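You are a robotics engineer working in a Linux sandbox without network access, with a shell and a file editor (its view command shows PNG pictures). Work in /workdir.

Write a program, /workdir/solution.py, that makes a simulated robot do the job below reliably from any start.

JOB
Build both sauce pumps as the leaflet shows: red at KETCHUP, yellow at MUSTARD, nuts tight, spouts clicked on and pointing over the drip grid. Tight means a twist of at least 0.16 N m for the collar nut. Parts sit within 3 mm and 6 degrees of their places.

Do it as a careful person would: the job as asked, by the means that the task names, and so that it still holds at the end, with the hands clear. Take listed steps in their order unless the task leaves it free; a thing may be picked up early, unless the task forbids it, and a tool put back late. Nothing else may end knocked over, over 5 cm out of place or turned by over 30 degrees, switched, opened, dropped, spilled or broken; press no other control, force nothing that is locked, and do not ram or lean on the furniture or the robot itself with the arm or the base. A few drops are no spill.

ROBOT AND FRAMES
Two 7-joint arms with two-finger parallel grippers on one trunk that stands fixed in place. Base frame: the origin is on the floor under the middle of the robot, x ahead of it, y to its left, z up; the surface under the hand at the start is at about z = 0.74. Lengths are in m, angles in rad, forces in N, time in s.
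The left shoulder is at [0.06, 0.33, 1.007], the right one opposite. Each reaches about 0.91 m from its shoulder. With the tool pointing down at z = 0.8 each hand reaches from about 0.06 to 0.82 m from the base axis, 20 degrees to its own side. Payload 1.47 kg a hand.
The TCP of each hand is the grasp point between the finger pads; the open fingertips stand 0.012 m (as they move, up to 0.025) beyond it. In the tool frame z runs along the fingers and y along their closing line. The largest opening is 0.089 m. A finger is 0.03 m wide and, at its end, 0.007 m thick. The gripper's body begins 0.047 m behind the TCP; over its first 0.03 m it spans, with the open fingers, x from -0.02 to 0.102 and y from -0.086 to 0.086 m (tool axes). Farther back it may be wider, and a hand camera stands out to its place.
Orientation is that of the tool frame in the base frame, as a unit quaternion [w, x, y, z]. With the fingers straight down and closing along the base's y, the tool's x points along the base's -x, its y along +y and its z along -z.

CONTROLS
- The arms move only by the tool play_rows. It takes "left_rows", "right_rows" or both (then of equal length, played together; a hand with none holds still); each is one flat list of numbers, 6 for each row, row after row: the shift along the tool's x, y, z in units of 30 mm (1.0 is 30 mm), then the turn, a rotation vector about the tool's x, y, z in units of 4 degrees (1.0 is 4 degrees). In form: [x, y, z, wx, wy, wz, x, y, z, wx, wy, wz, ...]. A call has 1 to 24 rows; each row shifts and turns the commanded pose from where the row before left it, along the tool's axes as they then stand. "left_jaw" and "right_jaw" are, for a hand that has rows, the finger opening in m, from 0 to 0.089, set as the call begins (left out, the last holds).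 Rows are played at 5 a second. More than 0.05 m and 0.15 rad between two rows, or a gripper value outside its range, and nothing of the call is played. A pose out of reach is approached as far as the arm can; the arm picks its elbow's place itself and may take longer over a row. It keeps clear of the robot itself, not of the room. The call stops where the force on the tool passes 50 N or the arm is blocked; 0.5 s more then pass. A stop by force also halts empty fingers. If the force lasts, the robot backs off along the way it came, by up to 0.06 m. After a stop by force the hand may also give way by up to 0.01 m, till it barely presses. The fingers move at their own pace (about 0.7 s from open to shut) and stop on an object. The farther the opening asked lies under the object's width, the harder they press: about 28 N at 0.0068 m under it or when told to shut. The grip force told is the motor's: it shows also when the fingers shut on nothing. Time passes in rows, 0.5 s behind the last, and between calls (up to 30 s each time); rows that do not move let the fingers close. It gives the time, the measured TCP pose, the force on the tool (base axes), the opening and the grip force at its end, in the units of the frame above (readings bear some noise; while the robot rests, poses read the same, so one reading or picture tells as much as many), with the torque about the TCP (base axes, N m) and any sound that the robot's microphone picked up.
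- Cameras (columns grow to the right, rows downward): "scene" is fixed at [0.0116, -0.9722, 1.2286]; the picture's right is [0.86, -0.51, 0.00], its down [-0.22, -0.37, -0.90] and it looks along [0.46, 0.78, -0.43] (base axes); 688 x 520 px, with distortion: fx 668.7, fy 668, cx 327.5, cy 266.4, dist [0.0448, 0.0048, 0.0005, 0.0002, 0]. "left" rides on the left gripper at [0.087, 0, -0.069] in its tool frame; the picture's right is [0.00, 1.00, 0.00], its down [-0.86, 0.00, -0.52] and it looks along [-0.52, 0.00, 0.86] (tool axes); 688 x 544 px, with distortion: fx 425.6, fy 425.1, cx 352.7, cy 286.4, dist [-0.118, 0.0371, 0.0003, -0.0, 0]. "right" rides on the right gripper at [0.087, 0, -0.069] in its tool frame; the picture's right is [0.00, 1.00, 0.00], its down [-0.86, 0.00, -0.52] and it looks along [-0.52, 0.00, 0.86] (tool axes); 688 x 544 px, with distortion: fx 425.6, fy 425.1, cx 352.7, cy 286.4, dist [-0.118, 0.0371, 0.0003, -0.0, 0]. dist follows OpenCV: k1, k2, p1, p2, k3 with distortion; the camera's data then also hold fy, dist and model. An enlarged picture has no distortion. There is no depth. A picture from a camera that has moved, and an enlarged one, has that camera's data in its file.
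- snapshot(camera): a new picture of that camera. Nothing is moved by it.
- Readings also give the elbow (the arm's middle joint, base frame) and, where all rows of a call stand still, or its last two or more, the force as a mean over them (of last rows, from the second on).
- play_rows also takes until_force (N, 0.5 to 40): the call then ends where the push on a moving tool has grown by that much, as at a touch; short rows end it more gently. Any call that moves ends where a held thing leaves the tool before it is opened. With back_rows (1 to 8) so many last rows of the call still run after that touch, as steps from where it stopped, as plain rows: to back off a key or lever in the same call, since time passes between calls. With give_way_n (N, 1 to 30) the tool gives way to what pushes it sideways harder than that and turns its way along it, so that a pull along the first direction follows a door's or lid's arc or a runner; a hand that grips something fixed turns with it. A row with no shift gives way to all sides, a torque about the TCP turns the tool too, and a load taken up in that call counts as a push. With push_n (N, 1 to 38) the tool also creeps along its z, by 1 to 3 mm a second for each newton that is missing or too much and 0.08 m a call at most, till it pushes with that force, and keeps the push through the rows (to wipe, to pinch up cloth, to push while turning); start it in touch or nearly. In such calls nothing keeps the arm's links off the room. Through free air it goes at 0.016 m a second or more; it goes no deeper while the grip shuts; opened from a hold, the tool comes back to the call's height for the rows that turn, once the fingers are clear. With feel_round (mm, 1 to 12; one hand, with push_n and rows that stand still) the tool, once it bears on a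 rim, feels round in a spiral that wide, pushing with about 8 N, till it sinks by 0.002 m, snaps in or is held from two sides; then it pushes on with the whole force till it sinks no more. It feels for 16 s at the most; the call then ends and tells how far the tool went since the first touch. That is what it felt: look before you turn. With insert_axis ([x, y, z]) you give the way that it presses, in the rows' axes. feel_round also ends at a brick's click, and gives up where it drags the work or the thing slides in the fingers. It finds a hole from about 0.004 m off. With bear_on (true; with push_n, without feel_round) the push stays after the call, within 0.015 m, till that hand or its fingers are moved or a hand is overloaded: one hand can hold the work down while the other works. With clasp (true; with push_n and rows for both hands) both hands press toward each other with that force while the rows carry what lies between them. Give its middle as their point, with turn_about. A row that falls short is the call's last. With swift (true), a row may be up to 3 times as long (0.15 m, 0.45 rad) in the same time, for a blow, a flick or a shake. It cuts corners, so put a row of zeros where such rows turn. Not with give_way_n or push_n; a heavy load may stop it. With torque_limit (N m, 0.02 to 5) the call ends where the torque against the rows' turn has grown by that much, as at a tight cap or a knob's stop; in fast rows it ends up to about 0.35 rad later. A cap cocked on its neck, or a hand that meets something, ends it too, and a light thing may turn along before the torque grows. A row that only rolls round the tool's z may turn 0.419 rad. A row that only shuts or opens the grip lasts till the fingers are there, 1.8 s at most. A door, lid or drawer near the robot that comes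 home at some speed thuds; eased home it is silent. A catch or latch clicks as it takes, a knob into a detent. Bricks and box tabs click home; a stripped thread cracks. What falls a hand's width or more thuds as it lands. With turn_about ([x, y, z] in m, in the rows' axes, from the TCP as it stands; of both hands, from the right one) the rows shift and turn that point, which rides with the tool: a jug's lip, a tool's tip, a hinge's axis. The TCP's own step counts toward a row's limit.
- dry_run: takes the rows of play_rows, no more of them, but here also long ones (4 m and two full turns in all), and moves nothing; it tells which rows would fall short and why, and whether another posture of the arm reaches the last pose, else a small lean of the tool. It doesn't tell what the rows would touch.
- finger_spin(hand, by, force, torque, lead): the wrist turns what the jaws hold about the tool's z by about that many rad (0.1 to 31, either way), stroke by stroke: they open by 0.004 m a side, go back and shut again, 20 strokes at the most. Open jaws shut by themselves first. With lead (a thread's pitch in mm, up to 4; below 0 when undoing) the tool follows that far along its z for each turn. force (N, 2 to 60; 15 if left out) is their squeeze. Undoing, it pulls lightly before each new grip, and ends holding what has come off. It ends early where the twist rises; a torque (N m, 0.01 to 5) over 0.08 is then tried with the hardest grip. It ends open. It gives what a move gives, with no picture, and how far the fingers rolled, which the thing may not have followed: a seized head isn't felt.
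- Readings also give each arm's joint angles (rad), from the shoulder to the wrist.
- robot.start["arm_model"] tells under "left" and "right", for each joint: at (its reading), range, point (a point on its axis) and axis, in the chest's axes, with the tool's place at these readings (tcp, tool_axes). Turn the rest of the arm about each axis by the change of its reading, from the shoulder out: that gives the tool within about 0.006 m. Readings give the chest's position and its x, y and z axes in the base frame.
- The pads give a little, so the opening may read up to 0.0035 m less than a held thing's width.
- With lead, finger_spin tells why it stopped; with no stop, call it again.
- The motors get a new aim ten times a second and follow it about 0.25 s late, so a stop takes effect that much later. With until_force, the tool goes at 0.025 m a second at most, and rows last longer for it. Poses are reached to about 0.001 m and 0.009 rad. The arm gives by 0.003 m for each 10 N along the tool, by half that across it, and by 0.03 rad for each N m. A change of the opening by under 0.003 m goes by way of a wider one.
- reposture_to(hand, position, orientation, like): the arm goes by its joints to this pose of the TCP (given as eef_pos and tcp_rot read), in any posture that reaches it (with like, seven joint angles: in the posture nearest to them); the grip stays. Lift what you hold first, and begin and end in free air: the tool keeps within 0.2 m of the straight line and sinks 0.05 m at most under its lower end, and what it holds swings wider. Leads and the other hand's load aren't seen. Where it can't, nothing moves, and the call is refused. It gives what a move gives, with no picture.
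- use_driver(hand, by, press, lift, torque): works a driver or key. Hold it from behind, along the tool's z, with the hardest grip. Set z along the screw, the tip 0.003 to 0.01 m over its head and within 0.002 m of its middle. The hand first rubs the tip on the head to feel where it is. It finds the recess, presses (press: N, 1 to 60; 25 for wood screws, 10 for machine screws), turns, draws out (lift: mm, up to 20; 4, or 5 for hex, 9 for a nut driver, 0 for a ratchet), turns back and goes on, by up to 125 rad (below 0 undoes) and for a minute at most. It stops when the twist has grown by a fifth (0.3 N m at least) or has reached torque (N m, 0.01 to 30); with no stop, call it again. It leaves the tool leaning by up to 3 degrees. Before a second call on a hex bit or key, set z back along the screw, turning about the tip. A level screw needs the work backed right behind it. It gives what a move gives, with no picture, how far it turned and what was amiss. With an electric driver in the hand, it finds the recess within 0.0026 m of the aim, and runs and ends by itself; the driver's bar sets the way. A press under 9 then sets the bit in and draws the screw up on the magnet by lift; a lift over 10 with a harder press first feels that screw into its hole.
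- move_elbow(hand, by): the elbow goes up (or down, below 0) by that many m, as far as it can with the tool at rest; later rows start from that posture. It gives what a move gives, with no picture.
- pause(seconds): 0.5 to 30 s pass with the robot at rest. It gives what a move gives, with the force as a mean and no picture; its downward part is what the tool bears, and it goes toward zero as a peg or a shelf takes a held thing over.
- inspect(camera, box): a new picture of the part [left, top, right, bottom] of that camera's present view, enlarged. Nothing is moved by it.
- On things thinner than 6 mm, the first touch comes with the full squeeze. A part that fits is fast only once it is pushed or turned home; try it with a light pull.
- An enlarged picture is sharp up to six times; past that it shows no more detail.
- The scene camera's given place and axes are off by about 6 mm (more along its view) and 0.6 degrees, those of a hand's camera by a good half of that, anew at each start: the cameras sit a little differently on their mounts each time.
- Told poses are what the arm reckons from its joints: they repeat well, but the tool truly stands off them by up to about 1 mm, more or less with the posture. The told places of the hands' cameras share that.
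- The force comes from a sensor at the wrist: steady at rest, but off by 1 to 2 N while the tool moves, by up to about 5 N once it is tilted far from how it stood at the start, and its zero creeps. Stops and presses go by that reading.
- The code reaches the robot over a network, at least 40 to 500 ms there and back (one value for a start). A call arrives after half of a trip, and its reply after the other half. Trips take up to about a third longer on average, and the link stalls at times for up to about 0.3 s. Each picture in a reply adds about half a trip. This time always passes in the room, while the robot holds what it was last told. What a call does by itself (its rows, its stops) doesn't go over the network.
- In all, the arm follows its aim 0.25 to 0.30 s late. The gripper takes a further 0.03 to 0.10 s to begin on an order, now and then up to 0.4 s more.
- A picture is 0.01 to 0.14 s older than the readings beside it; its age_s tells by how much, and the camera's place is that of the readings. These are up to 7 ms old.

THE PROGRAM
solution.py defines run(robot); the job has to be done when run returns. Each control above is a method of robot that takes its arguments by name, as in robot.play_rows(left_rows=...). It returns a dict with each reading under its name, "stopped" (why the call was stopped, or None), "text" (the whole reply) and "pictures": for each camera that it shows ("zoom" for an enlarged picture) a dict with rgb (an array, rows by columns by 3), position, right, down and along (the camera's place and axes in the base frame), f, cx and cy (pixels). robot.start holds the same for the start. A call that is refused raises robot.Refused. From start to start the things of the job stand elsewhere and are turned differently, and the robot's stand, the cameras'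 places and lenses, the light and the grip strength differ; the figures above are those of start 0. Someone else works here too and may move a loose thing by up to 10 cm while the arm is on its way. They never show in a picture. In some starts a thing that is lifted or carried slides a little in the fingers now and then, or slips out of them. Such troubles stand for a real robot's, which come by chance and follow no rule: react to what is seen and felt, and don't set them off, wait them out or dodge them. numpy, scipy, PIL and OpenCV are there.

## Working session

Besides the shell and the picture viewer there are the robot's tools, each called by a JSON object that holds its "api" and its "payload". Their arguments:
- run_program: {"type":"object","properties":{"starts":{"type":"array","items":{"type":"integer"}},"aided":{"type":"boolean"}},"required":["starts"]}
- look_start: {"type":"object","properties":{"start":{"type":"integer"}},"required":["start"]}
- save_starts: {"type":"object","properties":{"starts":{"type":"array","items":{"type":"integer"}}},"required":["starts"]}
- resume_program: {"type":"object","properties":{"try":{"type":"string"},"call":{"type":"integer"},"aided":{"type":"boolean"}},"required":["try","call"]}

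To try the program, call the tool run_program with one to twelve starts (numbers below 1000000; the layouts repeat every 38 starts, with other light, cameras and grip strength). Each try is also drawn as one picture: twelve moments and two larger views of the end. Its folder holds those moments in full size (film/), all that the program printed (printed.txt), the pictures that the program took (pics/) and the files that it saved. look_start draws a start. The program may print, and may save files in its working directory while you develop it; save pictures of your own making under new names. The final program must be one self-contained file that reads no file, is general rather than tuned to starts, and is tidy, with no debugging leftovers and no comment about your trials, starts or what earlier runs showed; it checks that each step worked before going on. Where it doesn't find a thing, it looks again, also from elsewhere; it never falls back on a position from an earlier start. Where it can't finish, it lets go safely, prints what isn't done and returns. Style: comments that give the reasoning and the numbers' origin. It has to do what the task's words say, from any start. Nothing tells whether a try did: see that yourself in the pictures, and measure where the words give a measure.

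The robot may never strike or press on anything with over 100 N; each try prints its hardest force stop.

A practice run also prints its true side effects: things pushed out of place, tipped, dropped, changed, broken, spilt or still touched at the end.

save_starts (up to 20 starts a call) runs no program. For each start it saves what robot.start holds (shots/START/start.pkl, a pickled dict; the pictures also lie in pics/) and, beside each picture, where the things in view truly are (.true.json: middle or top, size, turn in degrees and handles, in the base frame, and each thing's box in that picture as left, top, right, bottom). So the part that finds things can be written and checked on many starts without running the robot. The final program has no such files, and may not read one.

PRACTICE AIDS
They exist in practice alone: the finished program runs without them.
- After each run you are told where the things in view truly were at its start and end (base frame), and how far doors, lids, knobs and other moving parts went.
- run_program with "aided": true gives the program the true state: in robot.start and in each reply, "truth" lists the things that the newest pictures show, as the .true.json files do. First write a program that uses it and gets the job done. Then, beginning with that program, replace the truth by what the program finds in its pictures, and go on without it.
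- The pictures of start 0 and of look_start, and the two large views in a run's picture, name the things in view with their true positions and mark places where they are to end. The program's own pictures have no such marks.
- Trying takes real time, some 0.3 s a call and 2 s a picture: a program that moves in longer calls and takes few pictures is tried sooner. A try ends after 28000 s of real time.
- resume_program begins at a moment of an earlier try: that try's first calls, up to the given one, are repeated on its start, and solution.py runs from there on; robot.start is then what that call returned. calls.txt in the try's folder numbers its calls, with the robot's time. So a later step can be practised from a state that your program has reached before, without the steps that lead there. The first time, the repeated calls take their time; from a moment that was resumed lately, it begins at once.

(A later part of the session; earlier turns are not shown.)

```bash
cd /workdir && sed -n 620,1080p solution.py
```

```text
        for cell in plan.peaks(score, 3):
            pose = Pose(plan.point(cell, TABLE + 0.002))
            colour, merit = colour_of([view], shape, pose, 0.4), score[tuple(cell)] - apart(pose.p, view.eye)
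            if colour and merit > best.get(colour, (0.1,))[0]:
                best[colour] = merit, pose
    return [pose for _, pose in best.values()]


def calibrate(near, far, jar):
    """The camera's true seat on the hand, from views of one jar.  The near views differ by
    a roll of the wrist alone; in the far ones the arm's own error of up to 1 mm is allowed for.
    Gives the mount and the share of the jar's outline that it explains in the near views."""
    shape, sightings = SHAPES['jar'], []
    for view in near + far:
        shifts = lattice(spread(0.014, 0.002), spread(0.014, 0.002), spread(0.012, 0.004))
        pose = scan([view], shape, [jar], shifts, 0.002)
        pose = scan([view], shape, [pose], lattice(*[spread(0.002, 0.0005)] * 2, spread(0.004, 0.001)), 0.0005)
        pose, share = fit([view], shape, pose, [0.01, 0.01, 0.005, 0, 0, 0])
        edges = shape.outline(pose, view.eye)
        found, normal, hit, _ = find_edges(view, edges, 1.5)
        if share[0] > 0.5:
            sightings.append((view, edges[hit, :3] - pose.p + jar.p, found[hit], normal[hit]))
    if sum(s[0] in near for s in sightings) < len(near):
        return np.zeros(6), 0.0
    slack = np.repeat([0.00015 if s[0] in near else 0.0006 for s in sightings], 3)

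    def misses(x):
        mount, foot, shifts = x[:6] * MM, np.r_[x[6:8], 0] * MM, x[8:] * MM
        out = []
        for (view, points, found, normal), shift in zip(sightings, shifts.reshape(-1, 3)):
            view.remount(mount)
            out.append(((view.project(points + foot + shift) - found) * normal).sum(1))
        return np.concatenate(out + [mount / 0.006, shifts / slack])  # 6 mm and 6 mrad, as told

    best = least_squares(misses, np.zeros(8 + len(slack)))
    count = sum(len(s[1]) for s in sightings if s[0] in near)
    return best.x[:6] * MM, np.mean(np.abs(best.fun[:count]) < 1) * (np.abs(best.x[8:8 + 3 * len(near)]).max() < 1)


# ---------------------------------------------------------------- what stands where

WANTED = {'stand': 1, 'grid': 1, 'jar': 2, 'lid': 2, 'spout': 2, 'nut': 2, 'plunger': 2, 'ring': 2,
          'cylinder': 2, 'spring': 2, 'ball': 2}  # the plainest things first
LARGE = ('tray', 'stand', 'grid', 'jar')
# The turn after which a thing looks the same again; all others are round.
PERIOD = {'tray': np.pi, 'stand': 2 * np.pi, 'grid': np.pi, 'spout': 2 * np.pi}
CLEAR = 0.66  # the share of an outline that look-alikes stay under
ON_FLOOR = [0.01, 0.01, 0, 0, 0, 0.1]  # the leeway of a thing that rests on a level surface


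class Thing:
    def __init__(self, kind, pose, colour=None, shape=None):
        self.kind, self.pose, self.colour = kind, pose, colour
        self.shape = shape or SHAPES[kind]
        self.pump = None  # the pump that it has been built into

    def __str__(self):
        return f'{self.colour} {self.kind}' if self.colour else self.kind

    @property
    def middle(self):
        return self.pose @ self.shape.middle

    @property
    def fallen(self):
        return self.pose.R[2, 2] < np.cos(0.1 if self.kind == 'spring' else 0.06)

    def columns(self, pose=None):
        """Its solids as upright columns with rounded outlines, rows of
        [x, y, yaw, half length, half width, rounding, top]."""
        pose, rows = pose or self.pose, []
        for solid in self.shape.solids:
            corners, own = pose @ solid.corners(), pose @ solid.pose
            if solid.is_round and abs(own.R[2, 2]) > 0.99:
                rows.append([*own.p[:2], 0, 0, 0, solid.half[0], corners[:, 2].max()])
            else:
                middle, size, angle = cv2.minAreaRect(corners[:, :2].astype(np.float32))
                rows.append([*middle, np.radians(angle), size[0] / 2, size[1] / 2, 0, corners[:, 2].max()])
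        return np.array(rows)


def sideways(points, columns):
    """Distances from above between each point and each column; below 0 inside."""
    dx, dy = points[..., 0, None] - columns[:, 0], points[..., 1, None] - columns[:, 1]
    c, s = np.cos(columns[:, 2]), np.sin(columns[:, 2])
    a, b = np.abs(c * dx + s * dy) - columns[:, 3], np.abs(c * dy - s * dx) - columns[:, 4]
    return np.hypot(np.maximum(a, 0), np.maximum(b, 0)) + np.minimum(np.maximum(a, b), 0) - columns[:, 5]


def gap(points, columns):
    """How near the points come to the columns, up to 30 mm."""
    middle = points.mean(0)
    columns = columns[(columns[:, 6] > points[:, 2].min() - 0.03)
                      & (sideways(middle, columns) < apart(points, middle).max() + 0.03)]
    points = points[points[:, 2] < columns[:, 6].max(initial=0) + 0.03]
    distances = np.hypot(np.maximum(sideways(points, columns), 0), np.maximum(points[:, 2:] - columns[:, 6], 0))
    return distances.min(initial=0.03)


def colour_of(views, shape, pose, share=0.5):
    """Which of the shape's colours its skin shows there; None if it shows none of them."""
    if shape.colour is None:
        return 'any'
    skin, best = np.concatenate(shape.skin), (share, None)
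    for name in ('red', 'yellow') if shape.colour == 'sauce' else (shape.colour,):
        seen = [v.colours(pose @ shape.visible(skin, pose.inverse() @ v.eye)[:, :3]) for v in views]
        shares = sorted(is_colour(name, rgb).mean() for rgb in seen if len(rgb) > 5)
        if shares and np.mean(shares[-2:]) > best[0]:
            best = np.mean(shares[-2:]), name
    return best[1]


def right_slat(views, pose):
    """The grid's edges fit nearly as well a slat or two off; in the right pose its skin is darkest."""
    skin = SHAPES['grid'].skin[0][:, :3]
    options = [pose.shifted(k * SLAT_PITCH * MM * pose.R[:, 0]) for k in (0, -1, 1, -2, 2)]
    return min(options, key=lambda p: np.concatenate([view.colours(p @ skin) for view in views]).mean())


def adjust(views, kind, shape, pose, half):
    """Fit an upright thing that may stand up to half off that pose."""
    yaws = spread(0.04, 0.02) if kind in PERIOD else [0.0]
    shifts = lattice(spread(half, 0.001), spread(half, 0.001), [0])
    pose = scan(views[:3], shape, [pose.turned(yaw * UP, pose.p) for yaw in yaws], shifts, 0.001)
    return fit(views, shape, right_slat(views, pose) if kind == 'grid' else pose, ON_FLOOR)


def is_on_table(views, shape, pose):
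    """Whether table or tray shows round about, not the room's floor or the robot's base."""
    reach = apart(pose @ shape.corners, pose.p).max() + 0.008
    around = np.r_[pose.p[:2], TABLE] + reach * level(np.arange(24) * np.pi / 12)
    rgb = np.concatenate([v.colours(around) for v in views[:2]])
    return (is_colour('pale', rgb) | is_colour('teal', rgb)).sum() > 0.4 * len(rgb)


def find_leaflet(views):
    """The leaflet as a staircase of blocks under the slanted plane that its print lies in."""
    sift, points = cv2.SIFT_create(1200), [np.zeros((0, 3))]
    marks = [(v, *sift.detectAndCompute(cv2.cvtColor(v.rgb, cv2.COLOR_RGB2GRAY), v.clear)) for v in views]
    for i, (a, keys_a, looks_a) in enumerate(marks):
        for b, keys_b, looks_b in marks[:i]:
            if not 0.1 < apart(a.eye, b.eye) < 0.32 or min(len(keys_a), len(keys_b)) < 2:
                continue
            pairs = [m for m, n in cv2.BFMatcher().knnMatch(looks_a, looks_b, k=2) if m.distance < 0.75 * n.distance]
            if pairs:
                u, v = a.rays([keys_a[m.queryIdx].pt for m in pairs]), b.rays([keys_b[m.trainIdx].pt for m in pairs])
                normal = np.cross(u, v)
                depth = (np.cross(b.eye - a.eye, v) * normal).sum(1) / ((normal ** 2).sum(1) + 1e-12)
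                meet = (np.abs(unit(normal) @ (b.eye - a.eye)) < 0.003) & (depth > 0.1) & (depth < 0.8)
                points.append((a.eye + depth[:, None] * u)[meet])
    points = np.concatenate(points)
    points = points[(points[:, 2] > TABLE + 0.02) & (np.abs(points[:, 1]) < 0.5)]
    chance, board = np.random.default_rng(0), points[:0]
    for a, b, c in chance.choice(points, (2000, 3)) if len(points) else ():
        normal = unit(np.cross(b - a, c - a))
        near = np.abs((points - a) @ normal) < 0.004
        if 0.25 < abs(normal[2]) < 0.85 and near.sum() > len(board):
            board = points[near]
    if len(board) < 25:
        return None
    normal = np.linalg.svd(board - board.mean(0), full_matrices=False)[2][2]
    normal *= np.sign(normal[2])
    slope = np.hypot(normal[0], normal[1]) / normal[2]
    pose = Pose(board.mean(0), turn(compass(-normal) * UP))
    pose = Pose(pose @ [(TABLE - pose.p[2]) / slope, 0, TABLE - pose.p[2]], pose.R)
    local = pose.inverse() @ board / MM
    across = np.percentile(local[:, 1], [1, 99]) + [-25, 25]  # the print ends short of the board's sides
    tops = np.arange(20, 281, 20)                             # the board is about 270 mm high
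    steps = [block(((top - 20) / slope - 5, 280 / slope + 40), across, (0, top)) for top in tops]
    return Thing('leaflet', pose, shape=Shape(steps, []))


class Bench:
    """All that is known to stand on the table."""

    def __init__(self, things=()):
        self.things = list(things)
        self.blocked = []  # poses of the tool on whose way the fingers met something

    def all(self, *kinds):
        return [t for t in self.things if t.kind in kinds]

    def missing(self):
        return [kind for kind, count in WANTED.items() if len(self.all(kind)) < count]

    def columns(self, spare=()):
        return np.concatenate([np.zeros((0, 7))] + [t.columns() for t in self.things if t not in spare])

    def floor(self, point):
        on_tray = any((np.abs(t.pose.inverse() @ point)[:2] < [0.127, 0.167]).all() for t in self.all('tray'))
        return TRAY_FLOOR if on_tray else TABLE

    def as_seen(self, thing, focus):
        """The thing's shape, cut down to its edges near a point and screened by its neighbours."""
        shape, inward = copy(thing.shape), thing.pose.inverse()
        shape.edges = [rows[apart(thing.pose @ rows[:, :3], focus) < 0.1] for rows in shape.edges]
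        shape.solids = shape.solids + [Solid(inward @ t.pose @ s.pose, s.half, s.is_round)
                                       for t in self.things if t is not thing for s in t.shape.solids
                                       if apart(t.pose @ s.pose.p, focus) < 0.08 + s.half[:2].max()]
        return shape

    def is_taken(self, kind, pose):
        """Whether a known thing already fills the place."""
        if kind == 'tray':
            return any(apart(t.pose.p, pose.p) < 0.25 for t in self.all('tray'))
        middle = pose @ (SHAPES[kind].height / 2 * UP)
        return bool((sideways(middle, self.columns(spare=self.all('tray'))) < 0).any())

    def views_of(self, views, point, count=4):
        """The views that show a point most steeply, with no known thing in front of it."""
        columns, showing = self.columns(spare=self.all('tray')), []
        for view in sorted(views, key=lambda v: apart(v.eye, point)):
            sight = point + np.linspace(0.02, 0.6, 40)[:, None] * (view.eye - point)
            hidden = ((sideways(sight, columns) < 0) & (sight[:, 2:] < columns[:, 6])).any()
            if len(view.colours(point[None])) and not hidden:
                showing.append(view)
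            if len(showing) == count:
                break
        return showing

    def refit(self, views, thing):
        """A thing's pose in these views; None if they show that it no longer stands about there."""
        views = self.views_of(views, thing.pose @ (thing.shape.height * UP))
        if not views:
            return thing.pose
        pose, shares = adjust(views, thing.kind, thing.shape, thing.pose, 0.005)
        if shares.max() > 0.45 and colour_of(views, thing.shape, pose, 0.3):
            return pose

    def candidates(self, plan, kind):
        """The likeliest upright poses in the plan, with their scores."""
        shape, period = SHAPES[kind], PERIOD.get(kind, 0.0)
        best, yaws = np.zeros(plan.size, np.float32), np.zeros(plan.size)
        # From one yaw to the next, the thing's far ends move by about four cells.
        count = max(1, int(period * apart(shape.corners, 0).max() / (4 * plan.step)))
        for yaw in np.arange(count) * period / count:
            score, = plan.score(shape, Pose([0, 0, TABLE + 0.002], turn(yaw * UP)))
            yaws[score > best] = yaw
            best = np.maximum(best, score)
        for cell in plan.peaks(best, 400):
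            spot = plan.point(cell)
            yield Pose(spot, turn(yaws[tuple(cell)] * UP)).at_height(self.floor(spot)), best[tuple(cell)]

    def confirm(self, views, kind, pose):
        """Fit a candidate to the views.  Gives how well the two best of them agree, and the thing.
        One view alone hardly makes a clear find."""
        views = [] if self.is_taken(kind, pose) else self.views_of(views, pose @ (SHAPES[kind].height * UP))
        if not views or not colour_of(views, SHAPES[kind], pose, 0.25):
            return 0.0, None
        if SHAPES[kind].colour != 'sauce' and not is_on_table(views, SHAPES[kind], pose):
            return 0.0, None
        options = [(SHAPES[kind], pose)]
        if kind == 'tray':
            options = [(tray(side), pose.turned(a * UP, pose.p)) for side in (-1, 1) for a in (0, np.pi)]
        if kind == 'ball' and (sideways(pose.p, self.columns()) < -0.003).any():  # on its cup, 5 mm higher
            options = [(SHAPES[kind], pose.shifted(0.005 * UP))]
        results = []
        for shape, start in options:
            fitted, shares = adjust(views, kind, shape, start, 0.003)
            colour = colour_of(views, shape, fitted)
            thing = Thing(kind, fitted, colour if shape.colour == 'sauce' else None, shape)
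            agreement = np.mean(sorted(shares)[-2:] if len(views) > 1 else [shares[0], CLEAR / 2])
            results.append((agreement * bool(colour), thing))
        return max(results, key=lambda r: r[0])

    def detect(self, plan, kind, count, least):
        """Add up to count things of a kind, the clearest first.  Gives those added."""
        found, added = [], []
        for pose, score in self.candidates(plan, kind):
            agreement, thing = self.confirm(plan.views, kind, pose)
            if thing:
                found.append((agreement, score, thing))
            clear = sum(f[0] > CLEAR for f in found)
            if len(found) >= (count + 2 if clear >= count else 25) or score < 0.2:
                break
        found.sort(key=lambda f: -f[0] - f[1])
        for agreement, score, thing in found:
            twin = thing.colour and any(t.colour == thing.colour for t in self.all(kind))
            if agreement > least and len(added) < count and not twin and not self.is_taken(kind, thing.pose):
                self.things.append(thing)
                added.append(thing)
        return added


# ---------------------------------------------------------------- fallen parts

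def all_round(kind, edges=(), flanks=(), skin=(), screens=None, colour=None):
    """A part's shape with what shows only once it has fallen over."""
    shape = copy(SHAPES[kind])
    shape.edges, shape.flanks, shape.skin = [*shape.edges, *edges], [*shape.flanks, *flanks], [*shape.skin, *skin]
    shape.solids, shape.colour = shape.solids[:screens], colour or shape.colour
    return shape


def coils():
    """The spring's wire: seven turns of 7 mm pitch between two closed ones."""
    turns = np.linspace(0, 9, 300)
    points = (10.85 * level(2 * np.pi * turns) + np.outer(np.interp(turns, [0, 1, 8, 9], [1, 3, 52, 54]), UP)) * MM
    return np.c_[points, unit(np.gradient(points, axis=0))]


FALLEN = {
    'grid': SHAPES['grid'],
    'jar': all_round('jar', [circle(46, 0.5)], skin=[circle(46.4, 30), circle(30, 0)]),
    'lid': all_round('lid', [circle(47.4, 7), circle(42, 0.5), circle(39, 0.5), circle(16.8, 7)],
                     skin=[circle(28, 7)], screens=2, colour='steel'),
    'cylinder': all_round('cylinder', [circle(21, 93.3), circle(5.5, 0)], [drum(16, 99, 110)], [circle(15.4, 30)]),
    'ball': SHAPES['ball'],
    'spring': all_round('spring', [coils()], skin=[coils()], colour='light'),
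    'plunger': all_round('plunger', [circle(12, 0.3)], [drum(12, 1, 13)], [circle(12, 7)]),
    'nut': all_round('nut', [circle(16.5, 0)], [drum(22, 1, 18)]),
    'ring': all_round('ring', [circle(6.6, 0)]),
    'spout': all_round('spout', [circle(6.3, 0)], skin=[line((20, y, 20.25), (75, y, 20.25)) for y in (-4.4, 4.4)]),
}
# Heights over the table at which a part may come to rest: on table or tray, the stand's apron,
# rims and holders, the grid, the stand's top, or a lid.
LEDGES = np.array([2, 10, 14, 26, 66, 110]) * MM


def thinned(rows, count):
    return rows[np.linspace(0, len(rows) - 1, count).astype(int)] if len(rows) else np.zeros((count, 6))


def attitudes(kind, angle):
    """The ways in which a part may lie, about that angle apart."""
    period = PERIOD.get(kind, 2 * np.pi)
    if kind in PERIOD:  # a long part lies nearly level, rolled about its length
        rolls = spread(0.5, 2 * angle) if kind == 'grid' else spread(np.pi, np.pi / 2 / int(0.45 / angle))[1:]
        leans = [(turn([0, pitch, 0]) @ turn([roll, 0, 0]), 1) for pitch in (0, -0.14, 0.14) for roll in rolls]
    else:
        most = {'ball': 0, 'spring': np.pi / 2, 'ring': np.pi / 2}.get(kind, np.pi)  # both ends of these are alike
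        tilts = np.linspace(0, most, 2 * int(np.ceil(most / angle / 2)) + 1)
        leans = [(turn([tilt, 0, 0]), np.sin(tilt)) for tilt in tilts]
    return [turn(yaw * UP) @ lean for lean, share in leans
            for yaw in np.linspace(0, period, int(share * period / angle) + 1, endpoint=False)]


class Searcher:
    """Finds a part in some views, in whatever way it lies."""

    def __init__(self, bench, kind):
        self.bench, self.kind, self.shape = bench, kind, FALLEN[kind]
        self.columns = bench.columns(spare=bench.all('leaflet'))
        # What shows of the part from 500 sides, evenly spread by the golden angle.
        heights = np.linspace(-0.998, 0.998, 500)[:, None]
        self.sides = level(np.arange(500) * 2.39996) * np.sqrt(1 - heights ** 2) + heights * UP
        eyes = self.shape.middle + 0.3 * self.sides
        self.outlines = np.array([thinned(self.shape.outline(Pose(), eye), 80) for eye in eyes])
        if self.shape.colour:
            skin = np.concatenate(self.shape.skin)
            self.skins = np.array([thinned(self.shape.visible(skin, eye), 20) for eye in eyes])

    def rests(self, pose, slack):
        """Whether, within that slack, the part bears on something and sinks into nothing."""
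        middle, points, floor = pose @ self.shape.middle, pose @ self.shape.cloud, self.bench.floor(pose.p)
        for other in self.bench.all(*FALLEN):
            if apart(other.middle, middle) < 0.08 and (not other.pump or self.kind in (other.kind, 'ball', 'spring')):
                inward = other.pose.inverse()
                if (self.shape.contains(pose.inverse() @ other.middle) or other.shape.contains(inward @ middle)
                        or other.shape.contains(inward @ points, min(slack, 0.006)).mean() > 0.04):
                    return False
        ground = np.where(sideways(points, self.columns) < slack, self.columns[:, 6], floor).max(1, initial=floor)
        sunk = sum(t.shape.contains(t.pose.inverse() @ points, slack).mean() for t in self.bench.all('stand', 'jar'))
        return (points[:, 2] - ground).min() < slack and points[:, 2].min() > floor - slack and sunk < 0.02

    def guesses(self, views, middle, half, fineness):
        """Poses at which the outline fits the merged views, the best first, at most half from a
        middle.  From one attitude to the next, the part's ends move by fineness."""
        shape = self.shape
        step = 0.0024 if shape.reach > 0.04 else 0.0016
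        plan = Plan(views, middle - half - shape.reach, middle + half + shape.reach, step, news=True)
        cells = lattice(*[plan.low[k] + step * np.arange(plan.size[k]) for k in (0, 1)], [0]).reshape(*plan.size, 3)
        ground, within = np.zeros(plan.size), (np.abs(cells - middle) < half)[..., :2].all(2)
        for column in self.columns:
            ground = np.maximum(ground, (column[6] - TABLE) * (sideways(cells, column[None])[..., 0] < 0))
        around = np.ones([2 * int(shape.reach / step) + 1] * 2, np.uint8)
        masks = np.array([cv2.dilate(np.uint8(np.abs(ground - z) < 0.0035), around) & within
                          & (ground < z + 0.03 + shape.reach) for z in LEDGES])
        present, found = masks.any((1, 2)), []
        for R in attitudes(self.kind, fineness / shape.reach) if present.any() else ():
            pose = Pose(-R @ shape.middle, R).at_height(TABLE - (shape.corners @ R[2]).min())
            scores = plan.score(shape, pose, LEDGES[present]) * masks[present]
            best = scores.max(0)
            found += [(best[i, j], pose.shifted(plan.point((i, j), LEDGES[present][scores[:, i, j].argmax()])))
                      for i, j in plan.peaks(best, 60 if self.kind == 'ball' else 6)]
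        return [pose for _, pose in sorted(found, key=lambda f: -f[0])]

    def pictures(self, views, size, point):
        """The views with pixels of that size, their edges, and where they show the part's colour."""
        for view in (view.coarsened(min(size, self.shape.reach / 12), point) for view in views):
            rgb = view.rgb * np.float32(view.balance)
            field = edge_field(rgb, view.clear > 250)
            tint = self.shape.colour and np.float32(is_colour(self.shape.colour, rgb))
            spots = mottled(np.linalg.norm(field, axis=2), view.pixel(point)) if self.kind == 'ball' else None
            yield view, field, tint, spots

    def merits(self, pictures, middles, axes):
        """For many poses at once: how well the outline lies on edges, and the skin on its colour."""
        total, back = np.zeros(len(middles)), axes.transpose(0, 2, 1)
        for view, field, tint, spots in pictures:
            side = (((view.eye - middles)[:, None] @ axes)[:, 0] @ self.sides.T).argmax(1)
            rows = self.outlines[side]
            points = middles[:, None] + (rows[..., :3] - self.shape.middle) @ back
            pixels, normal = view.across(np.concatenate([points, rows[..., 3:] @ back], 2).reshape(-1, 6))
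            seen = cv2.remap(field, pixels.reshape(len(middles), -1, 2).astype(np.float32), None, cv2.INTER_LINEAR)
            total += (seen * doubled(normal[:, 1], normal[:, 0]).reshape(seen.shape)).sum(2).mean(1)
            if self.shape.colour:
                pixels = view.project(middles[:, None] + (self.skins[side][..., :3] - self.shape.middle) @ back)
                total += 0.5 * (cv2.remap(tint, pixels.astype(np.float32), None, cv2.INTER_LINEAR).mean(1) - 1)
            if spots is not None:
                total += 0.7 * cv2.remap(spots, np.float32(view.project(middles)[None]), None, cv2.INTER_LINEAR)[0]
        return total / max(len(pictures), 2)

    def refine(self, views, poses):
        """Let each pose wander to a better one, and go on with the best in ever sharper pictures.
        Gives the last few as (merit, pose)."""
        chance, shape, poses = np.random.default_rng(0), self.shape, poses * (1 + 20 // len(poses))
        middles, axes = np.array([pose @ shape.middle for pose in poses]), np.array([pose.R for pose in poses])
        for step, count, tries in ((0.003, 150, 25), (0.0015, 40, 40), (0.0008, 12, 80), (0.0004, 5, 80)):
            middles, axes, pictures = middles[:count], axes[:count], list(self.pictures(views, 0.6 * step, middles[0]))
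            for _ in range(4):
                noise = chance.normal(0, step, (len(middles), tries, 6)) * np.linspace(0, 1, tries)[:, None]
                noise[..., 5] *= 15 if self.kind == 'spring' else 1  # its spin shifts the coils
                spins = Rotation.from_rotvec(noise[..., 3:].reshape(-1, 3) / shape.reach * (self.kind != 'ball'))
                middles = np.repeat(middles, tries, 0) + noise[..., :3].reshape(-1, 3)
                axes = np.repeat(axes, tries, 0) @ spins.as_matrix()
                merits = self.merits(pictures, middles, axes)
                best = merits.reshape(-1, tries).argmax(1) + np.arange(0, len(merits), tries)
                best = best[np.argsort(-merits[best])]
                middles, axes, merits = middles[best], axes[best], merits[best]
        return [(merit, Pose(middle - R @ shape.middle, R)) for merit, middle, R in zip(merits, middles, axes)]

    def best_of(self, views, poses, count=150, slack=0.004):
        """The best that comes of some poses near one place, as (merit, pose); None if nothing does.
        What fitted as well at the start is not the part that fell since."""
        poses = list(islice((pose for pose in poses if self.rests(pose, 1.5 * slack)), count))
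        if poses:
            top = (poses[0] @ self.shape.corners)[:, 2].max()
            views = self.bench.views_of(views, np.r_[(poses[0] @ self.shape.middle)[:2], top])
        for merit, pose in self.refine(views, poses) if poses and views else ():
            if self.rests(pose, slack):
                middle = pose @ self.shape.middle
                before = list(self.pictures([view.earlier for view in views if view.earlier], 0.0, middle))
                return merit - max(self.merits(before, middle[None], pose.R[None])[0], 0), pose

    def perched(self, views, place, reach):
        """What comes of upright poses part-way into or onto the pumps within reach of a place."""
        parts = sorted(self.bench.all(*FALLEN), key=lambda t: t.middle[2])
        tops = {t.pump: t.pose @ (t.shape.height * UP) for t in parts
                if t.pump and t.kind != 'grid' and self.kind not in ('ball', 'spring', *t.pump.parts)}
        seats = [Pose(-depth * UP, turn(yaw * UP)) for depth in np.arange(0, self.shape.height, 0.005)
                 for yaw in np.arange(0, PERIOD.get(self.kind, 0.1), 0.25)]
        return [self.best_of(views, [seat.shifted(top) for seat in seats], slack=0.05)
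                for top in tops.values() if apart(top, place) < reach]

    def finds(self, views, middle, half, fineness, count):
        """What comes of the guesses at so many places, as (merit, pose), the best first."""
        groups, near = [], min(0.03, 1.5 * self.shape.reach)
        for pose in self.guesses(views, middle, half, fineness):
            group = next((g for g in groups if apart(g[0] @ self.shape.middle, pose @ self.shape.middle) < near), None)
            if group:
```

```bash
cd /workdir && sed -n 1080,1540p solution.py
```

```text
            if group:
                group.append(pose)
            elif len(groups) < count and self.rests(pose, 0.006) and colour_of(views, self.shape, pose, 0.25):
                groups.append([pose])
        found = [self.best_of(views, group, 600 // count) for group in groups]
        found += self.perched(views, middle, half.max() + 0.01)
        return sorted(filter(None, found), key=lambda f: -f[0])

    def suspects(self, views):
        """The four likeliest places."""
        eyes = np.array([view.eye for view in views])
        found = self.finds(views, (eyes.min(0) + eyes.max(0)) / 2, np.ptp(eyes, axis=0) / 2 + 0.15, 0.012, 20)
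        yield from (pose @ self.shape.middle for merit, pose in found[:4] if merit > 0.1)

    def identify(self, views, place):
        """The best fit near a place, as (merit, thing)."""
        merit, pose = next(iter(self.finds(views, place, np.full(3, 0.04), 0.006, 4)), (0.0, None))
        colour = pose and colour_of(views, self.shape, pose)
        if not colour or any(twin.colour == colour for twin in self.bench.all(self.kind)):
            return 0.0, None
        return merit, Thing(self.kind, self.tidied(pose), colour if self.shape.colour == 'sauce' else None)

    def tidied(self, pose):
        """A round part spun so that its y is level, as the pinches have it; a standing one set
        plumb on what bears it."""
        middle = pose @ self.shape.middle
        if self.kind in ('spring', 'ring') and pose.R[2, 2] < 0:  # both ends are alike
            pose = pose.turned(np.pi * pose.R[:, 0], middle)
        if Thing(self.kind, pose).fallen:
            return pose if self.kind in PERIOD else pose @ Pose(R=turn(compass(pose.R[2]) * UP))
        R = turn(pose.yaw * UP)
        pose = Pose(middle - R @ self.shape.middle, R)
        tops = np.r_[self.bench.floor(middle), self.columns[sideways(middle, self.columns) < self.shape.radius, 6]]
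        return pose.at_height(max(tops[np.abs(tops - pose.p[2]) < 0.004], default=pose.p[2]))


# ---------------------------------------------------------------- the hands

# Palm, body, motor, camera, its bracket and the wrist, in the tool frame; from the task's
# figures and from pictures of one hand taken by the other.
GRIPPER = [block((-22, 22), (-53, 53), (-77, -47)), block((-34, 34), (-52, 52), (-150, -77)),
           block((-60, -28), (-22, 22), (-124, -78)), block((68, 104), (-22, 22), (-92, -47)),
           block((35, 80), (-12, 12), (-130, -80)), drum(50, -290, -150)]
UPPER_ARM, FOREARM, WRIST, WRIST_OFFSET = 0.298, 0.350, 0.2468, 0.076  # from the arm model
REACH = UPPER_ARM + FOREARM - 0.010  # a straight arm follows its rows badly
MAX_ROLL = 2.75                      # the last joint stops at 3.05 rad


def between(a, b, step=0.04):
    """Poses along the straight way from a to b, each within one row's limit of the last."""
    spin = rotvec(b.R @ a.R.T)
    count = int(max(np.linalg.norm(b.p - a.p) / step, np.linalg.norm(spin) / 0.13)) + 1
    return [Pose(a.p + (b.p - a.p) * s, turn(spin * s) @ a.R) for s in np.arange(1, count + 1) / count]


class Hand:
    """One arm with its gripper and its camera.  pose is the measured, target the commanded one."""

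    def __init__(self, robot, side):
        self.robot, self.side = robot, side
        model, chest = robot.start['arm_model'][side], np.array(robot.start['chest position'])
        self.model_joints, self.limits = np.array(model['at']), np.array(model['range'])
        self.model_pose = Pose(model['tcp'] + chest, np.array(model['tool_axes']).T)
        self.pivots, self.axes = model['point'] + chest, np.array(model['axis'])
        self.shoulder = self.pivots[0]
        self.thing = self.hold = None  # what it holds, and that thing's pose in the tool frame
        self.held_width = 0.0          # the jaws' reading on it
        self.likeness = None           # that thing's edges as they showed when it was gripped
        self.jolted = False            # whether it has been pressed on something since
        self.clicked = False           # whether a snap has been heard
        self.read(robot.start)
        self.target = self.pose
        self.mount = np.zeros(6)
        self.lens = View(robot.start['pictures'][side], self.mount)
        self.camera_seat = self.pose.inverse() @ self.lens.told

    def read(self, reply):
        position, quaternion, force, moment, self.width, joints = (reply[f'{self.side}_{name}'] for name in (
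            'eef_pos', 'tcp_rot', 'force', 'moment', 'gripper_width', 'joint angles'))
        self.pose = Pose(position, Rotation.from_quat(np.roll(quaternion, -1)).as_matrix())
        self.force, self.moment, self.joints = np.array(force), np.array(moment), np.array(joints)
        self.stopped = reply.get('stopped')
        self.clicked |= 'heard: snap' in reply.get('text', '')

    def call(self, control, target=None, **arguments):
        try:
            reply = getattr(self.robot, control)(**arguments)
        except self.robot.Refused as refusal:
            raise Refusal(f'the {self.side} arm refused a move: {refusal}') from refusal
        self.read(reply)
        self.target = target or self.target
        lagging = np.linalg.norm(self.pose.p - self.target.p) > 0.0025 and 'push_n' not in arguments
        if self.stopped or lagging:
            self.target = self.pose
        if self.has_lost_hold():
            raise Slip(f'the {self.thing} slipped out of the fingers')
        return reply

    def has_lost_hold(self):
        return self.thing and self.width < max(self.held_width / 2, self.held_width - 0.005)

    def pads(self):
        """The frame in the middle of the pads' ends, where they hold a part."""
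        return self.pose @ Pose((fingertip(self.width) - 0.005) * UP)

    def torque_about(self, point, idle_force, idle_moment):
        """The torque about a point that has come on the tool since those readings."""
        return self.moment - idle_moment + np.cross(self.pose.p - point, self.force - idle_force)

    # What the arm can do.

    def forward(self, joints):
        """The tool's pose, and the joints' pivots and axes, at these joint angles."""
        moved, pivots, axes = Pose(), [], []
        for pivot, axis, angle in zip(self.pivots, self.axes, joints - self.model_joints):
            pivots.append(moved @ pivot)
            axes.append(moved.R @ axis)
            moved = moved @ Pose().turned(axis * angle, pivot)
        return moved @ self.model_pose, np.array(pivots), np.array(axes)

    def bearing(self, point):
        return compass(point - self.shoulder)

    def roll(self, pose):
        """About where the last joint stands in that pose."""
        return wrap(self.bearing(pose @ (-WRIST * UP)) - pose.yaw)

    def wrist(self, pose):
        """Where the forearm ends: beside the tool's axis, on the shoulder's side."""
        point, axis = pose @ (-WRIST * UP), pose.R[:, 2]
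        back = self.shoulder - point
        return point + WRIST_OFFSET * unit(back - (back @ axis) * axis)

    def stretch(self, pose):
        return np.linalg.norm(self.wrist(pose) - self.shoulder)

    def reaches(self, pose):
        """Nearer than 0.2 m to its shoulder the elbow is fully bent; the other shoulder needs more room."""
        wrist = pose @ (-WRIST * UP)
        return (self.stretch(pose) < REACH and abs(self.roll(pose)) < MAX_ROLL and wrist[0] > self.shoulder[0] + 0.1
                and apart(wrist, self.shoulder) > 0.2 and apart(wrist, self.shoulder * [1, -1, 1]) > 0.27)

    def drawn_in(self, pose):
        """The pose, moved toward the shoulder as far as the arm's reach demands."""
        for _ in range(3):
            pose = pose.shifted(-max(self.stretch(pose) - REACH, 0) * level(self.bearing(self.wrist(pose))))
        return pose

    def posture(self, pose, like=None):
        """Joint angles for a pose, near like or else with the elbow straight up; None if there are none."""
        sense, free = self.axes[0, 2], [0, 1, 3, 4, 5, 6]
        elbow_up = [sense * self.bearing(self.wrist(pose)), 0, 0, 2.0, 0, 1.1, sense * self.roll(pose)]
        joints = np.array(elbow_up if like is None else like)
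        for _ in range(40):
            now, pivots, axes = self.forward(joints)
            miss = np.r_[pose.p - now.p, 0.3 * rotvec(pose.R @ now.R.T)]
            if np.linalg.norm(miss) < 2e-4:
                return joints if ((joints > self.limits[:, 0]) & (joints < self.limits[:, 1])).all() else None
            J = np.c_[np.cross(axes, now.p - pivots), 0.3 * axes][free].T
            change = J.T @ np.linalg.solve(J @ J.T + 1e-4 * np.eye(6), miss)
            joints[free] += change / max(1.0, np.abs(change).max() / 0.4)
        return None

    def forearm(self, pose):
        """Points along the underside of the forearm, which is about 0.1 m thick."""
        wrist = self.wrist(pose)
        back, length = unit(self.shoulder - wrist), np.linalg.norm(self.shoulder - wrist)
        cosine = min((FOREARM ** 2 + length ** 2 - UPPER_ARM ** 2) / (2 * FOREARM * length), 1.0)
        side = unit(np.cross(back, UP))
        along = turn(np.arccos(cosine) * side) @ back
        belly = [0.055 * (np.sin(a) * side - np.cos(a) * UP) for a in np.linspace(-1.5, 1.5, 7)]
        return (wrist + np.arange(-0.03, 0.25, 0.02)[:, None, None] * along + belly).reshape(-1, 3)

    # Moves.

    def follow(self, poses, jaw=None, still=1, **options):
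        """Play the poses as rows, then so many rows at rest."""
        poses = poses + (poses or [self.target])[-1:] * still
        if jaw is not None:
            options[f'{self.side}_jaw'] = float(jaw)
        for first in range(0, len(poses), 24):
            batch = poses[first:first + 24]
            steps = [a.inverse() @ b for a, b in zip([self.target] + batch, batch)]
            rows = np.ravel([np.r_[s.p / 0.03, rotvec(s.R) / np.radians(4)] for s in steps])
            self.call('play_rows', batch[-1], **{f'{self.side}_rows': rows.tolist()}, **options)
            if self.stopped:
                break

    def move(self, pose, jaw=None):
        """A straight move through free air."""
        for _ in range(2):
            self.follow([self.drawn_in(p) for p in between(self.target, pose)], jaw)
            if not self.stopped:
                return
            if 'left the tool' not in self.stopped:  # that is also told of a thing merely pressed on
                break
        raise Setback(f'the {self.side} hand was stopped: {self.stopped}')

    def lower(self, pose, force=4.0, gently=0.0):
        """Straight to that pose, or to a touch.  The force reads up to 2 N off in motion.  The arm
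        stops 0.3 s late, so it covers the first stretch, gently, at only 5 mm a second."""
        start, way = self.target, unit(pose.p - self.target.p)
        slow = np.arange(0.001, min(gently, np.linalg.norm(pose.p - start.p)), 0.001)
        poses = [start] + [start.shifted(s * way) for s in slow]
        self.follow(poses[1:] + between(poses[-1], pose, 0.005), until_force=force)
        if self.stopped:
            self.target = Pose(self.pose.p, pose.R)
        return bool(self.stopped)

    def stir(self, middle):
        """Spiral inward.  That draws a loose ring round the held part to the spiral's middle,
        if the play between the two is 1 to 2.5 mm."""
        spiral = np.linspace(0.0027, 0.001, 36)[:, None] * level(np.arange(36) * np.pi / 6)
        self.follow([middle] + [middle.shifted(s) for s in spiral] + [middle], still=4)

    def aimed(self, pose):
        """The pose to ask for, so that the held part's foot comes where that pose would put it.
        The arm lands about 0.3 mm off anew with each move, but keeps a lean of up to 9 mrad."""
        return pose.shifted((self.target.R - self.pose.R) @ self.hold.p)

    def swing(self, pose):
        """By the joints; where the arm refuses that, along the same way by rows."""
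        joints = self.posture(pose)
        if joints is None:
            raise Setback(f'the {self.side} arm has no posture for its way')
        try:
            self.call('reposture_to', pose, hand=self.side, position=pose.p.tolist(), like=joints.tolist(),
                      orientation=np.roll(Rotation.from_matrix(pose.R).as_quat(), 1).tolist())
        except Refusal:
            way = [self.target] + [self.forward(q)[0] for q in np.linspace(self.joints, joints, 12)[1:-1]] + [pose]
            self.follow(sum((between(a, b) for a, b in zip(way, way[1:])), []))
        if self.stopped and 'left the tool' not in self.stopped:
            raise Setback(f'the {self.side} hand was stopped: {self.stopped}')

    def set_jaw(self, opening):
        self.follow([], opening, still=4)

    # Pictures.

    def lens_at(self, pose):
        """The camera as it would stand with the tool in that pose."""
        self.lens.told = pose @ self.camera_seat
        self.lens.remount(self.mount)
        return self.lens

    def look(self, points=None):
        """A picture; enlarged round these points if there are any."""
        self.call('pause', seconds=0.5)  # a picture may be 0.14 s older than its camera's pose
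        if points is None:
            picture = self.robot.snapshot(camera=self.side)['pictures'][self.side]
        else:
            size, pixels = np.array(self.lens.rgb.shape[1::-1]), self.lens_at(self.pose).project(points)
            low, high = np.clip([pixels.min(0), pixels.max(0)], 0, size)
            least = 0.00018 / self.lens.pixel(points.mean(0))  # finer pixels show more than the shapes know
            half = size / 2 * np.clip(((high - low) / size).max(), min(least, 1), 1)
            middle = np.clip((low + high) / 2, half, size - half)
            box = [int(round(b)) for b in np.r_[middle - half, middle + half]]
            picture = self.robot.inspect(camera=self.side, box=box)['pictures']['zoom']
        view = View(picture, self.mount)
        view.cover(finger_solids(self.width), self.pose)
        return view


# ---------------------------------------------------------------- choosing grips

# tips: the fingertips' heights over the part's foot; width: what the jaws read on it;
# openings: to get round it; shifts: how far off the pads' middle it may sit, the last being
# how far a leaning hand takes it toward the fingers' low corner; lean: the most it may be
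# inserted with; headings, offsets: the hand's turn on it, and its axis along the closing line.
# Of each choice the first is the safest.
Grip = namedtuple('Grip', 'tips width openings shifts lean headings offsets', defaults=((0, 7, 11), 0.6, (0.0,), (0,)))
GRIPS = {
    'grid': Grip((9,), 32, (35,), (0, 5), 0.45, (np.pi / 2,)),       # by its three middle slats
    'jar': Grip((78,), 5.7, (30, 18), (0, 4), 0.3, (0.0,), (-43.7, 43.7)),  # by its wall: it is wider than the jaws
    'lid': Grip((12,), 46, (58, 52)),                                # by its neck
    'cylinder': Grip((99.5,), 32, (44, 38)),                         # above its flange
    'ball': Grip((2,), 16, (28, 21), (0, 7, 12)),
    'spring': Grip((35,), 22.5, (34, 29)),
    'plunger': Grip((80,), 12, (28, 20)),
    'nut': Grip((3,), 43.5, (56, 49)),
    'ring': Grip((2,), 22, (34, 27)),
    'spout': Grip((6, 15), 34, (46, 40), (0, 6), 0.45,               # with its tube between the fingers
                  (0.0, np.pi, -0.45, 0.45, np.pi - 0.45, np.pi + 0.45)),
}
TILTS = (0.0, 0.15, -0.15, 0.3, -0.3, 0.45, -0.45, 0.6, -0.6, 0.75, 0.9)
BODY = np.concatenate([solid.cloud() for solid in GRIPPER])
# Where a fallen part can be pinched: a frame across whose z the fingers close, and the width.
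CROSSWISE = turn([0, np.pi / 2, 0])
BARRELS = {
    'lid': [(Pose(), 84), (Pose(0.016 * UP), 46)],
    'cylinder': [(Pose(z * UP), 31) for z in (0.062, 0.04)],
    'spring': [(Pose(z * UP), 22.5) for z in (0.03, 0.042)],
    'plunger': [(Pose(z * UP), 12) for z in (0.062, 0.04, 0.08)],
    'nut': [(Pose(0.0095 * UP), 43.5), (Pose(0.0095 * UP, CROSSWISE), 19)],
    'ring': [(Pose(0.007 * UP), 22), (Pose(0.007 * UP, CROSSWISE), 14)],
    'spout': [(Pose(0.015 * UP), 34), (Pose([0.04, 0, 0.02025], CROSSWISE), 9.3), (Pose(0.015 * UP, CROSSWISE), 30)],
}
# A part that is let go at this lean drops onto its foot: half of the angle at which it would
# topple, and more for the lid, which is a disc.
RIGHTING = {'grid': 0.0, 'jar': 0.3, 'lid': 1.3, 'cylinder': 0.12, 'spring': 0.18, 'plunger': 0.12,
            'nut': 0.6, 'ring': 0.5, 'spout': 0.42}
BACK_OFF = Pose(-0.05 * UP)  # along the tool, till the fingers are clear of such a part

# A place is a part's pose with how far the hand must rise straight up from it.  A route takes
# a part between two places in one grasp (the tool's pose in the part's frame), spun at each.
Place = namedtuple('Place', 'pose rise', defaults=(0.04,))
Route = namedtuple('Route', 'cost hand grasp opening first_spin last_spin')
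Rescue = namedtuple('Rescue', 'hand grasp width opening release')


def spun(angle):
    return Pose(R=turn(angle * UP))


def grasps(kind, tilt):
    """The ways to hold an upright part at this tilt, as (cost, grasp, opening)."""
    grip = GRIPS[kind]
    shifts = [-np.sign(tilt) * grip.shifts[-1]] if tilt else sorted({k * s for s in grip.shifts for k in (-1, 1)})
    for tips, shift, heading, offset, opening in product(grip.tips, shifts, grip.headings, grip.offsets, grip.openings):
        height = tips + (15 + shift * np.sign(tilt)) * abs(np.sin(tilt))  # the finger is 30 mm wide
        R = aim(heading, tilt)
        grasp = Pose(height * MM * UP - R @ [shift * MM, offset * MM, fingertip(grip.width * MM)], R)
        cost = (abs(tilt) + 2 * tilt ** 2 + (0.3 if tilt else 0.05 * abs(shift)) + 0.4 * abs(np.sin(2 * heading))
                + 0.7 * grip.openings.index(opening) + 0.3 * grip.tips.index(tips))
        yield cost, grasp, opening * MM


def pinches(kind):
    """The ways to hold a part that lies anyhow, as (cost, grasp, width, opening)."""
    grip, spins = GRIPS[kind], np.arange(24) * np.pi / 12
    for tilt in TILTS if kind in ('grid', 'jar', 'lid') else ():
        for cost, grasp, opening in grasps(kind, tilt):
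            for spin in spins[::12] if kind == 'grid' else spins:
                yield 0.3 * cost, spun(spin) @ grasp, grip.width * MM, opening
    for spin, pitch in product(spins, (-np.pi / 2, np.pi / 2)) if kind == 'jar' else ():
        R = aim(spin, pitch)  # 16 mm short of its axis the jar is 87 mm wide, and its sides slope by only 20 degrees
        yield 3.0, Pose(0.045 * UP - R @ [0, 0, fingertip(0.087) + 0.016], R), 0.087, 0.089
    for rank, (barrel, width) in enumerate(BARRELS.get(kind, ())):
        width, cloud = width * MM, np.r_[SHAPES[kind].cloud, np.concatenate(FALLEN[kind].edges)[:, :3]]
        for spin, pitch, shift, depth in product(spins, spins, (0, -0.006, 0.006, -0.011, 0.011), (0.01, 0.004)):
            R = aim(spin, pitch)
            grasp = barrel @ Pose(-R @ [shift, 0, fingertip(width) - depth], R)
            x, y, z = (grasp.inverse() @ cloud).T  # wider sections must stay clear of the fingers
            if not ((np.abs(x) < 0.0165) & (np.abs(y) > width / 2 + 0.001) & (z < fingertip(width) + 0.001)).any():
                for cost, play in ((0, 0.016), (0.5, 0.008)):
                    yield 0.3 * rank + cost + 30 * (abs(shift) + 0.01 - depth), grasp, width, min(width + play, 0.089)


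def tilt_of(tool):
    return np.arccos(np.clip(-tool.R[2, 2], -1, 1))


def releases(kind, grasp):
    """Poses over the origin in which to let a part go, with their costs.  Best is upright, or
    leaning so that the tool stands steeper.  Else on its side or its head, for another grip."""
    shape, away = SHAPES[kind], unit(grasp.R[:, 2] * [1, 1, 0])
    options = [(share * RIGHTING[kind], 0.0, 0.6 * share ** 2) for share in (0, 0.5, 1)] + [(np.pi, 0.0, 9.0)]
    options += [(RIGHTING[kind], 0.012, 1.0) if kind == 'lid' else (np.pi / 2, 0.0, 4.0)]  # on edge a lid would roll
    for lean, drop, cost in options:
        R = turn(lean * np.cross(UP, away))
        pose = Pose(-R @ shape.middle, R).at_height(drop - (shape.corners @ R[2]).min())
        yield cost + (30 * pose.p[2] if cost == 4.0 else 0), pose


class Planner:
    """Finds poses in which an arm reaches and touches nothing.  Things count as upright
    columns, so where the hand has room it also has room to come straight down."""

    def __init__(self, bench, hands, margin=0.0025):
        self.bench, self.hands, self.margin = bench, hands, margin

    def room(self, hand, opening, part=None, place=None):
        """Gives a function: how near the hand, and what it holds, comes to anything in a pose.
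        Working at a thing, the fingers are meant to be near that and the stack that bears it."""
        things = self.bench.things
        tips = [finger_cloud(opening)]
        at = part and Thing(part.kind, place)
        if at:
            things = [t for t in things if t is not part] + [at]
            near = [t for t in things if t.kind in GRIPS and apart(t.pose.p, at.pose.p) < 0.012]
            tips += [solid.cloud() for solid in finger_solids(opening - 0.012)[::4]]  # they must shut on nothing else
        else:
            near = []
            tips += [hand.hold @ hand.thing.shape.cloud] if hand.thing else []
        tips, table = np.concatenate(tips), [[0, 0, 0, 9, 9, 0, TABLE]]
        columns = np.concatenate([table] + [t.columns() for t in things])
        others = np.concatenate([table] + [t.columns() for t in things if t not in near])
        if at:  # the fingertips may come close to what it rests on
            others = others[others[:, 6] > (place @ at.shape.corners)[:, 2].min() + 0.0022]

        def measure(pose):
            fingers = gap(pose @ tips, others)
            return fingers and min(fingers, gap(pose @ BODY, columns), gap(hand.forearm(pose), columns))
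        return measure

    def best_spin(self, hand, thing, place, grasp, opening, limit=np.inf):
        """The cheapest turn of a grasp about the part's axis, as (cost, spin)."""
        options = []
        for spin in np.arange(0, 2 * np.pi - 0.01, PERIOD.get(thing.kind, np.pi / 12)):
            pose = place.pose @ spun(spin) @ grasp
            top = pose.shifted(place.rise * UP)
            if hand.reaches(pose) and hand.reaches(top):
                stretch = max(hand.stretch(pose), hand.stretch(top))
                tried = sum(np.linalg.norm(other.p - pose.p) < 0.006 and abs(wrap(other.yaw - pose.yaw)) < 0.4
                            for other in self.bench.blocked)
                options.append((0.1 * abs(hand.roll(pose)) + 15 * max(stretch - 0.59, 0) + 2 * tried, spin, pose))
        best, room = (limit, None), None
        for cost, spin, pose in sorted(options, key=lambda o: o[0]):
            if cost >= best[0]:
                break
            room = room or self.room(hand, opening, thing, place.pose)
            free = room(pose)
            cost += 3 * max(1 - free / 0.012, 0) ** 2
            if free > self.margin and cost < best[0] and hand.posture(pose) is not None:
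                best = cost, spin
        return best

    def route(self, thing, start, end, lean=1.0, hands=None):
        """The cheapest route between two places (or from one, with end None); None if none is."""
        ways = [(*way, hand) for tilt in TILTS if abs(tilt) <= lean for way in grasps(thing.kind, tilt)
                for hand in hands or self.hands]
        best = None
        for cost, grasp, opening, hand in sorted(ways, key=lambda w: w[0]):
            limit, spins = best.cost if best else np.inf, []
            for place in (start, end):
                more, spin = self.best_spin(hand, thing, place, grasp, opening, limit - cost) if place else (0, 0)
                cost, spins = cost + more, spins + [spin]
                if spin is None:
                    break
            else:
                best = Route(cost, hand, grasp, opening, *spins)
        return best

    def admits(self, hand, thing, pose, grasp, opening, margin):
        """Whether the hand can come along its axis onto a part in that pose."""
        way = [pose @ grasp @ Pose(share * BACK_OFF.p) for share in (0, 0.5, 1)]
        return (all(map(hand.reaches, way)) and min(map(self.room(hand, opening, thing, pose), way)) > margin
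                and all(hand.posture(tool) is not None for tool in way[::2]))

    def rescue(self, thing):
        """The cheapest way to take a fallen part and let it go at a free spot; None if none is."""
        def clears(tool, opening, floor):
            fingers = np.concatenate([solid.corners() for solid in finger_solids(opening)])
            return (tilt_of(tool) < 1.35 and (tool @ fingers)[:, 2].min() > floor + 0.001
                    and (tool @ BODY)[:, 2].min() > floor + 0.008)

        def is_handy(hand, pose, grasp):
            if thing.kind == 'jar' and pose.R[2, 2] < 0.5:  # laid down again, its mouth is to face the arm
                return pose.R[:, 2] @ (hand.shoulder - pose.p) > 0.2 and apart(pose.p, hand.shoulder) > 0.5
            return abs(hand.roll(pose @ grasp)) < 1.2

        floor, options = (thing.pose @ thing.shape.corners)[:, 2].min(), []
        for cost, grasp, width, opening in pinches(thing.kind):
            tool = thing.pose @ grasp
            if tilt_of(tool) < 1.35 and abs(tool.R[2, 1]) < 0.6 and clears(tool, opening, floor):
                cost += tilt_of(tool) ** 2 + 2 * abs(tool.R[2, 1])
                ends = [(cost + more + 0.7 * tilt_of(pose @ grasp) ** 2, grasp, width, opening, pose)
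                        for more, pose in releases(thing.kind, grasp) if clears(pose @ grasp, opening, 0)]
                options += sorted(ends, key=lambda o: o[0])[:2]
        spots = list(islice(self.spots(thing, thing.pose.p, yaws=np.arange(12) * np.pi / 6), 240))
        columns, failures = self.bench.columns(spare=[thing]), Counter()
```

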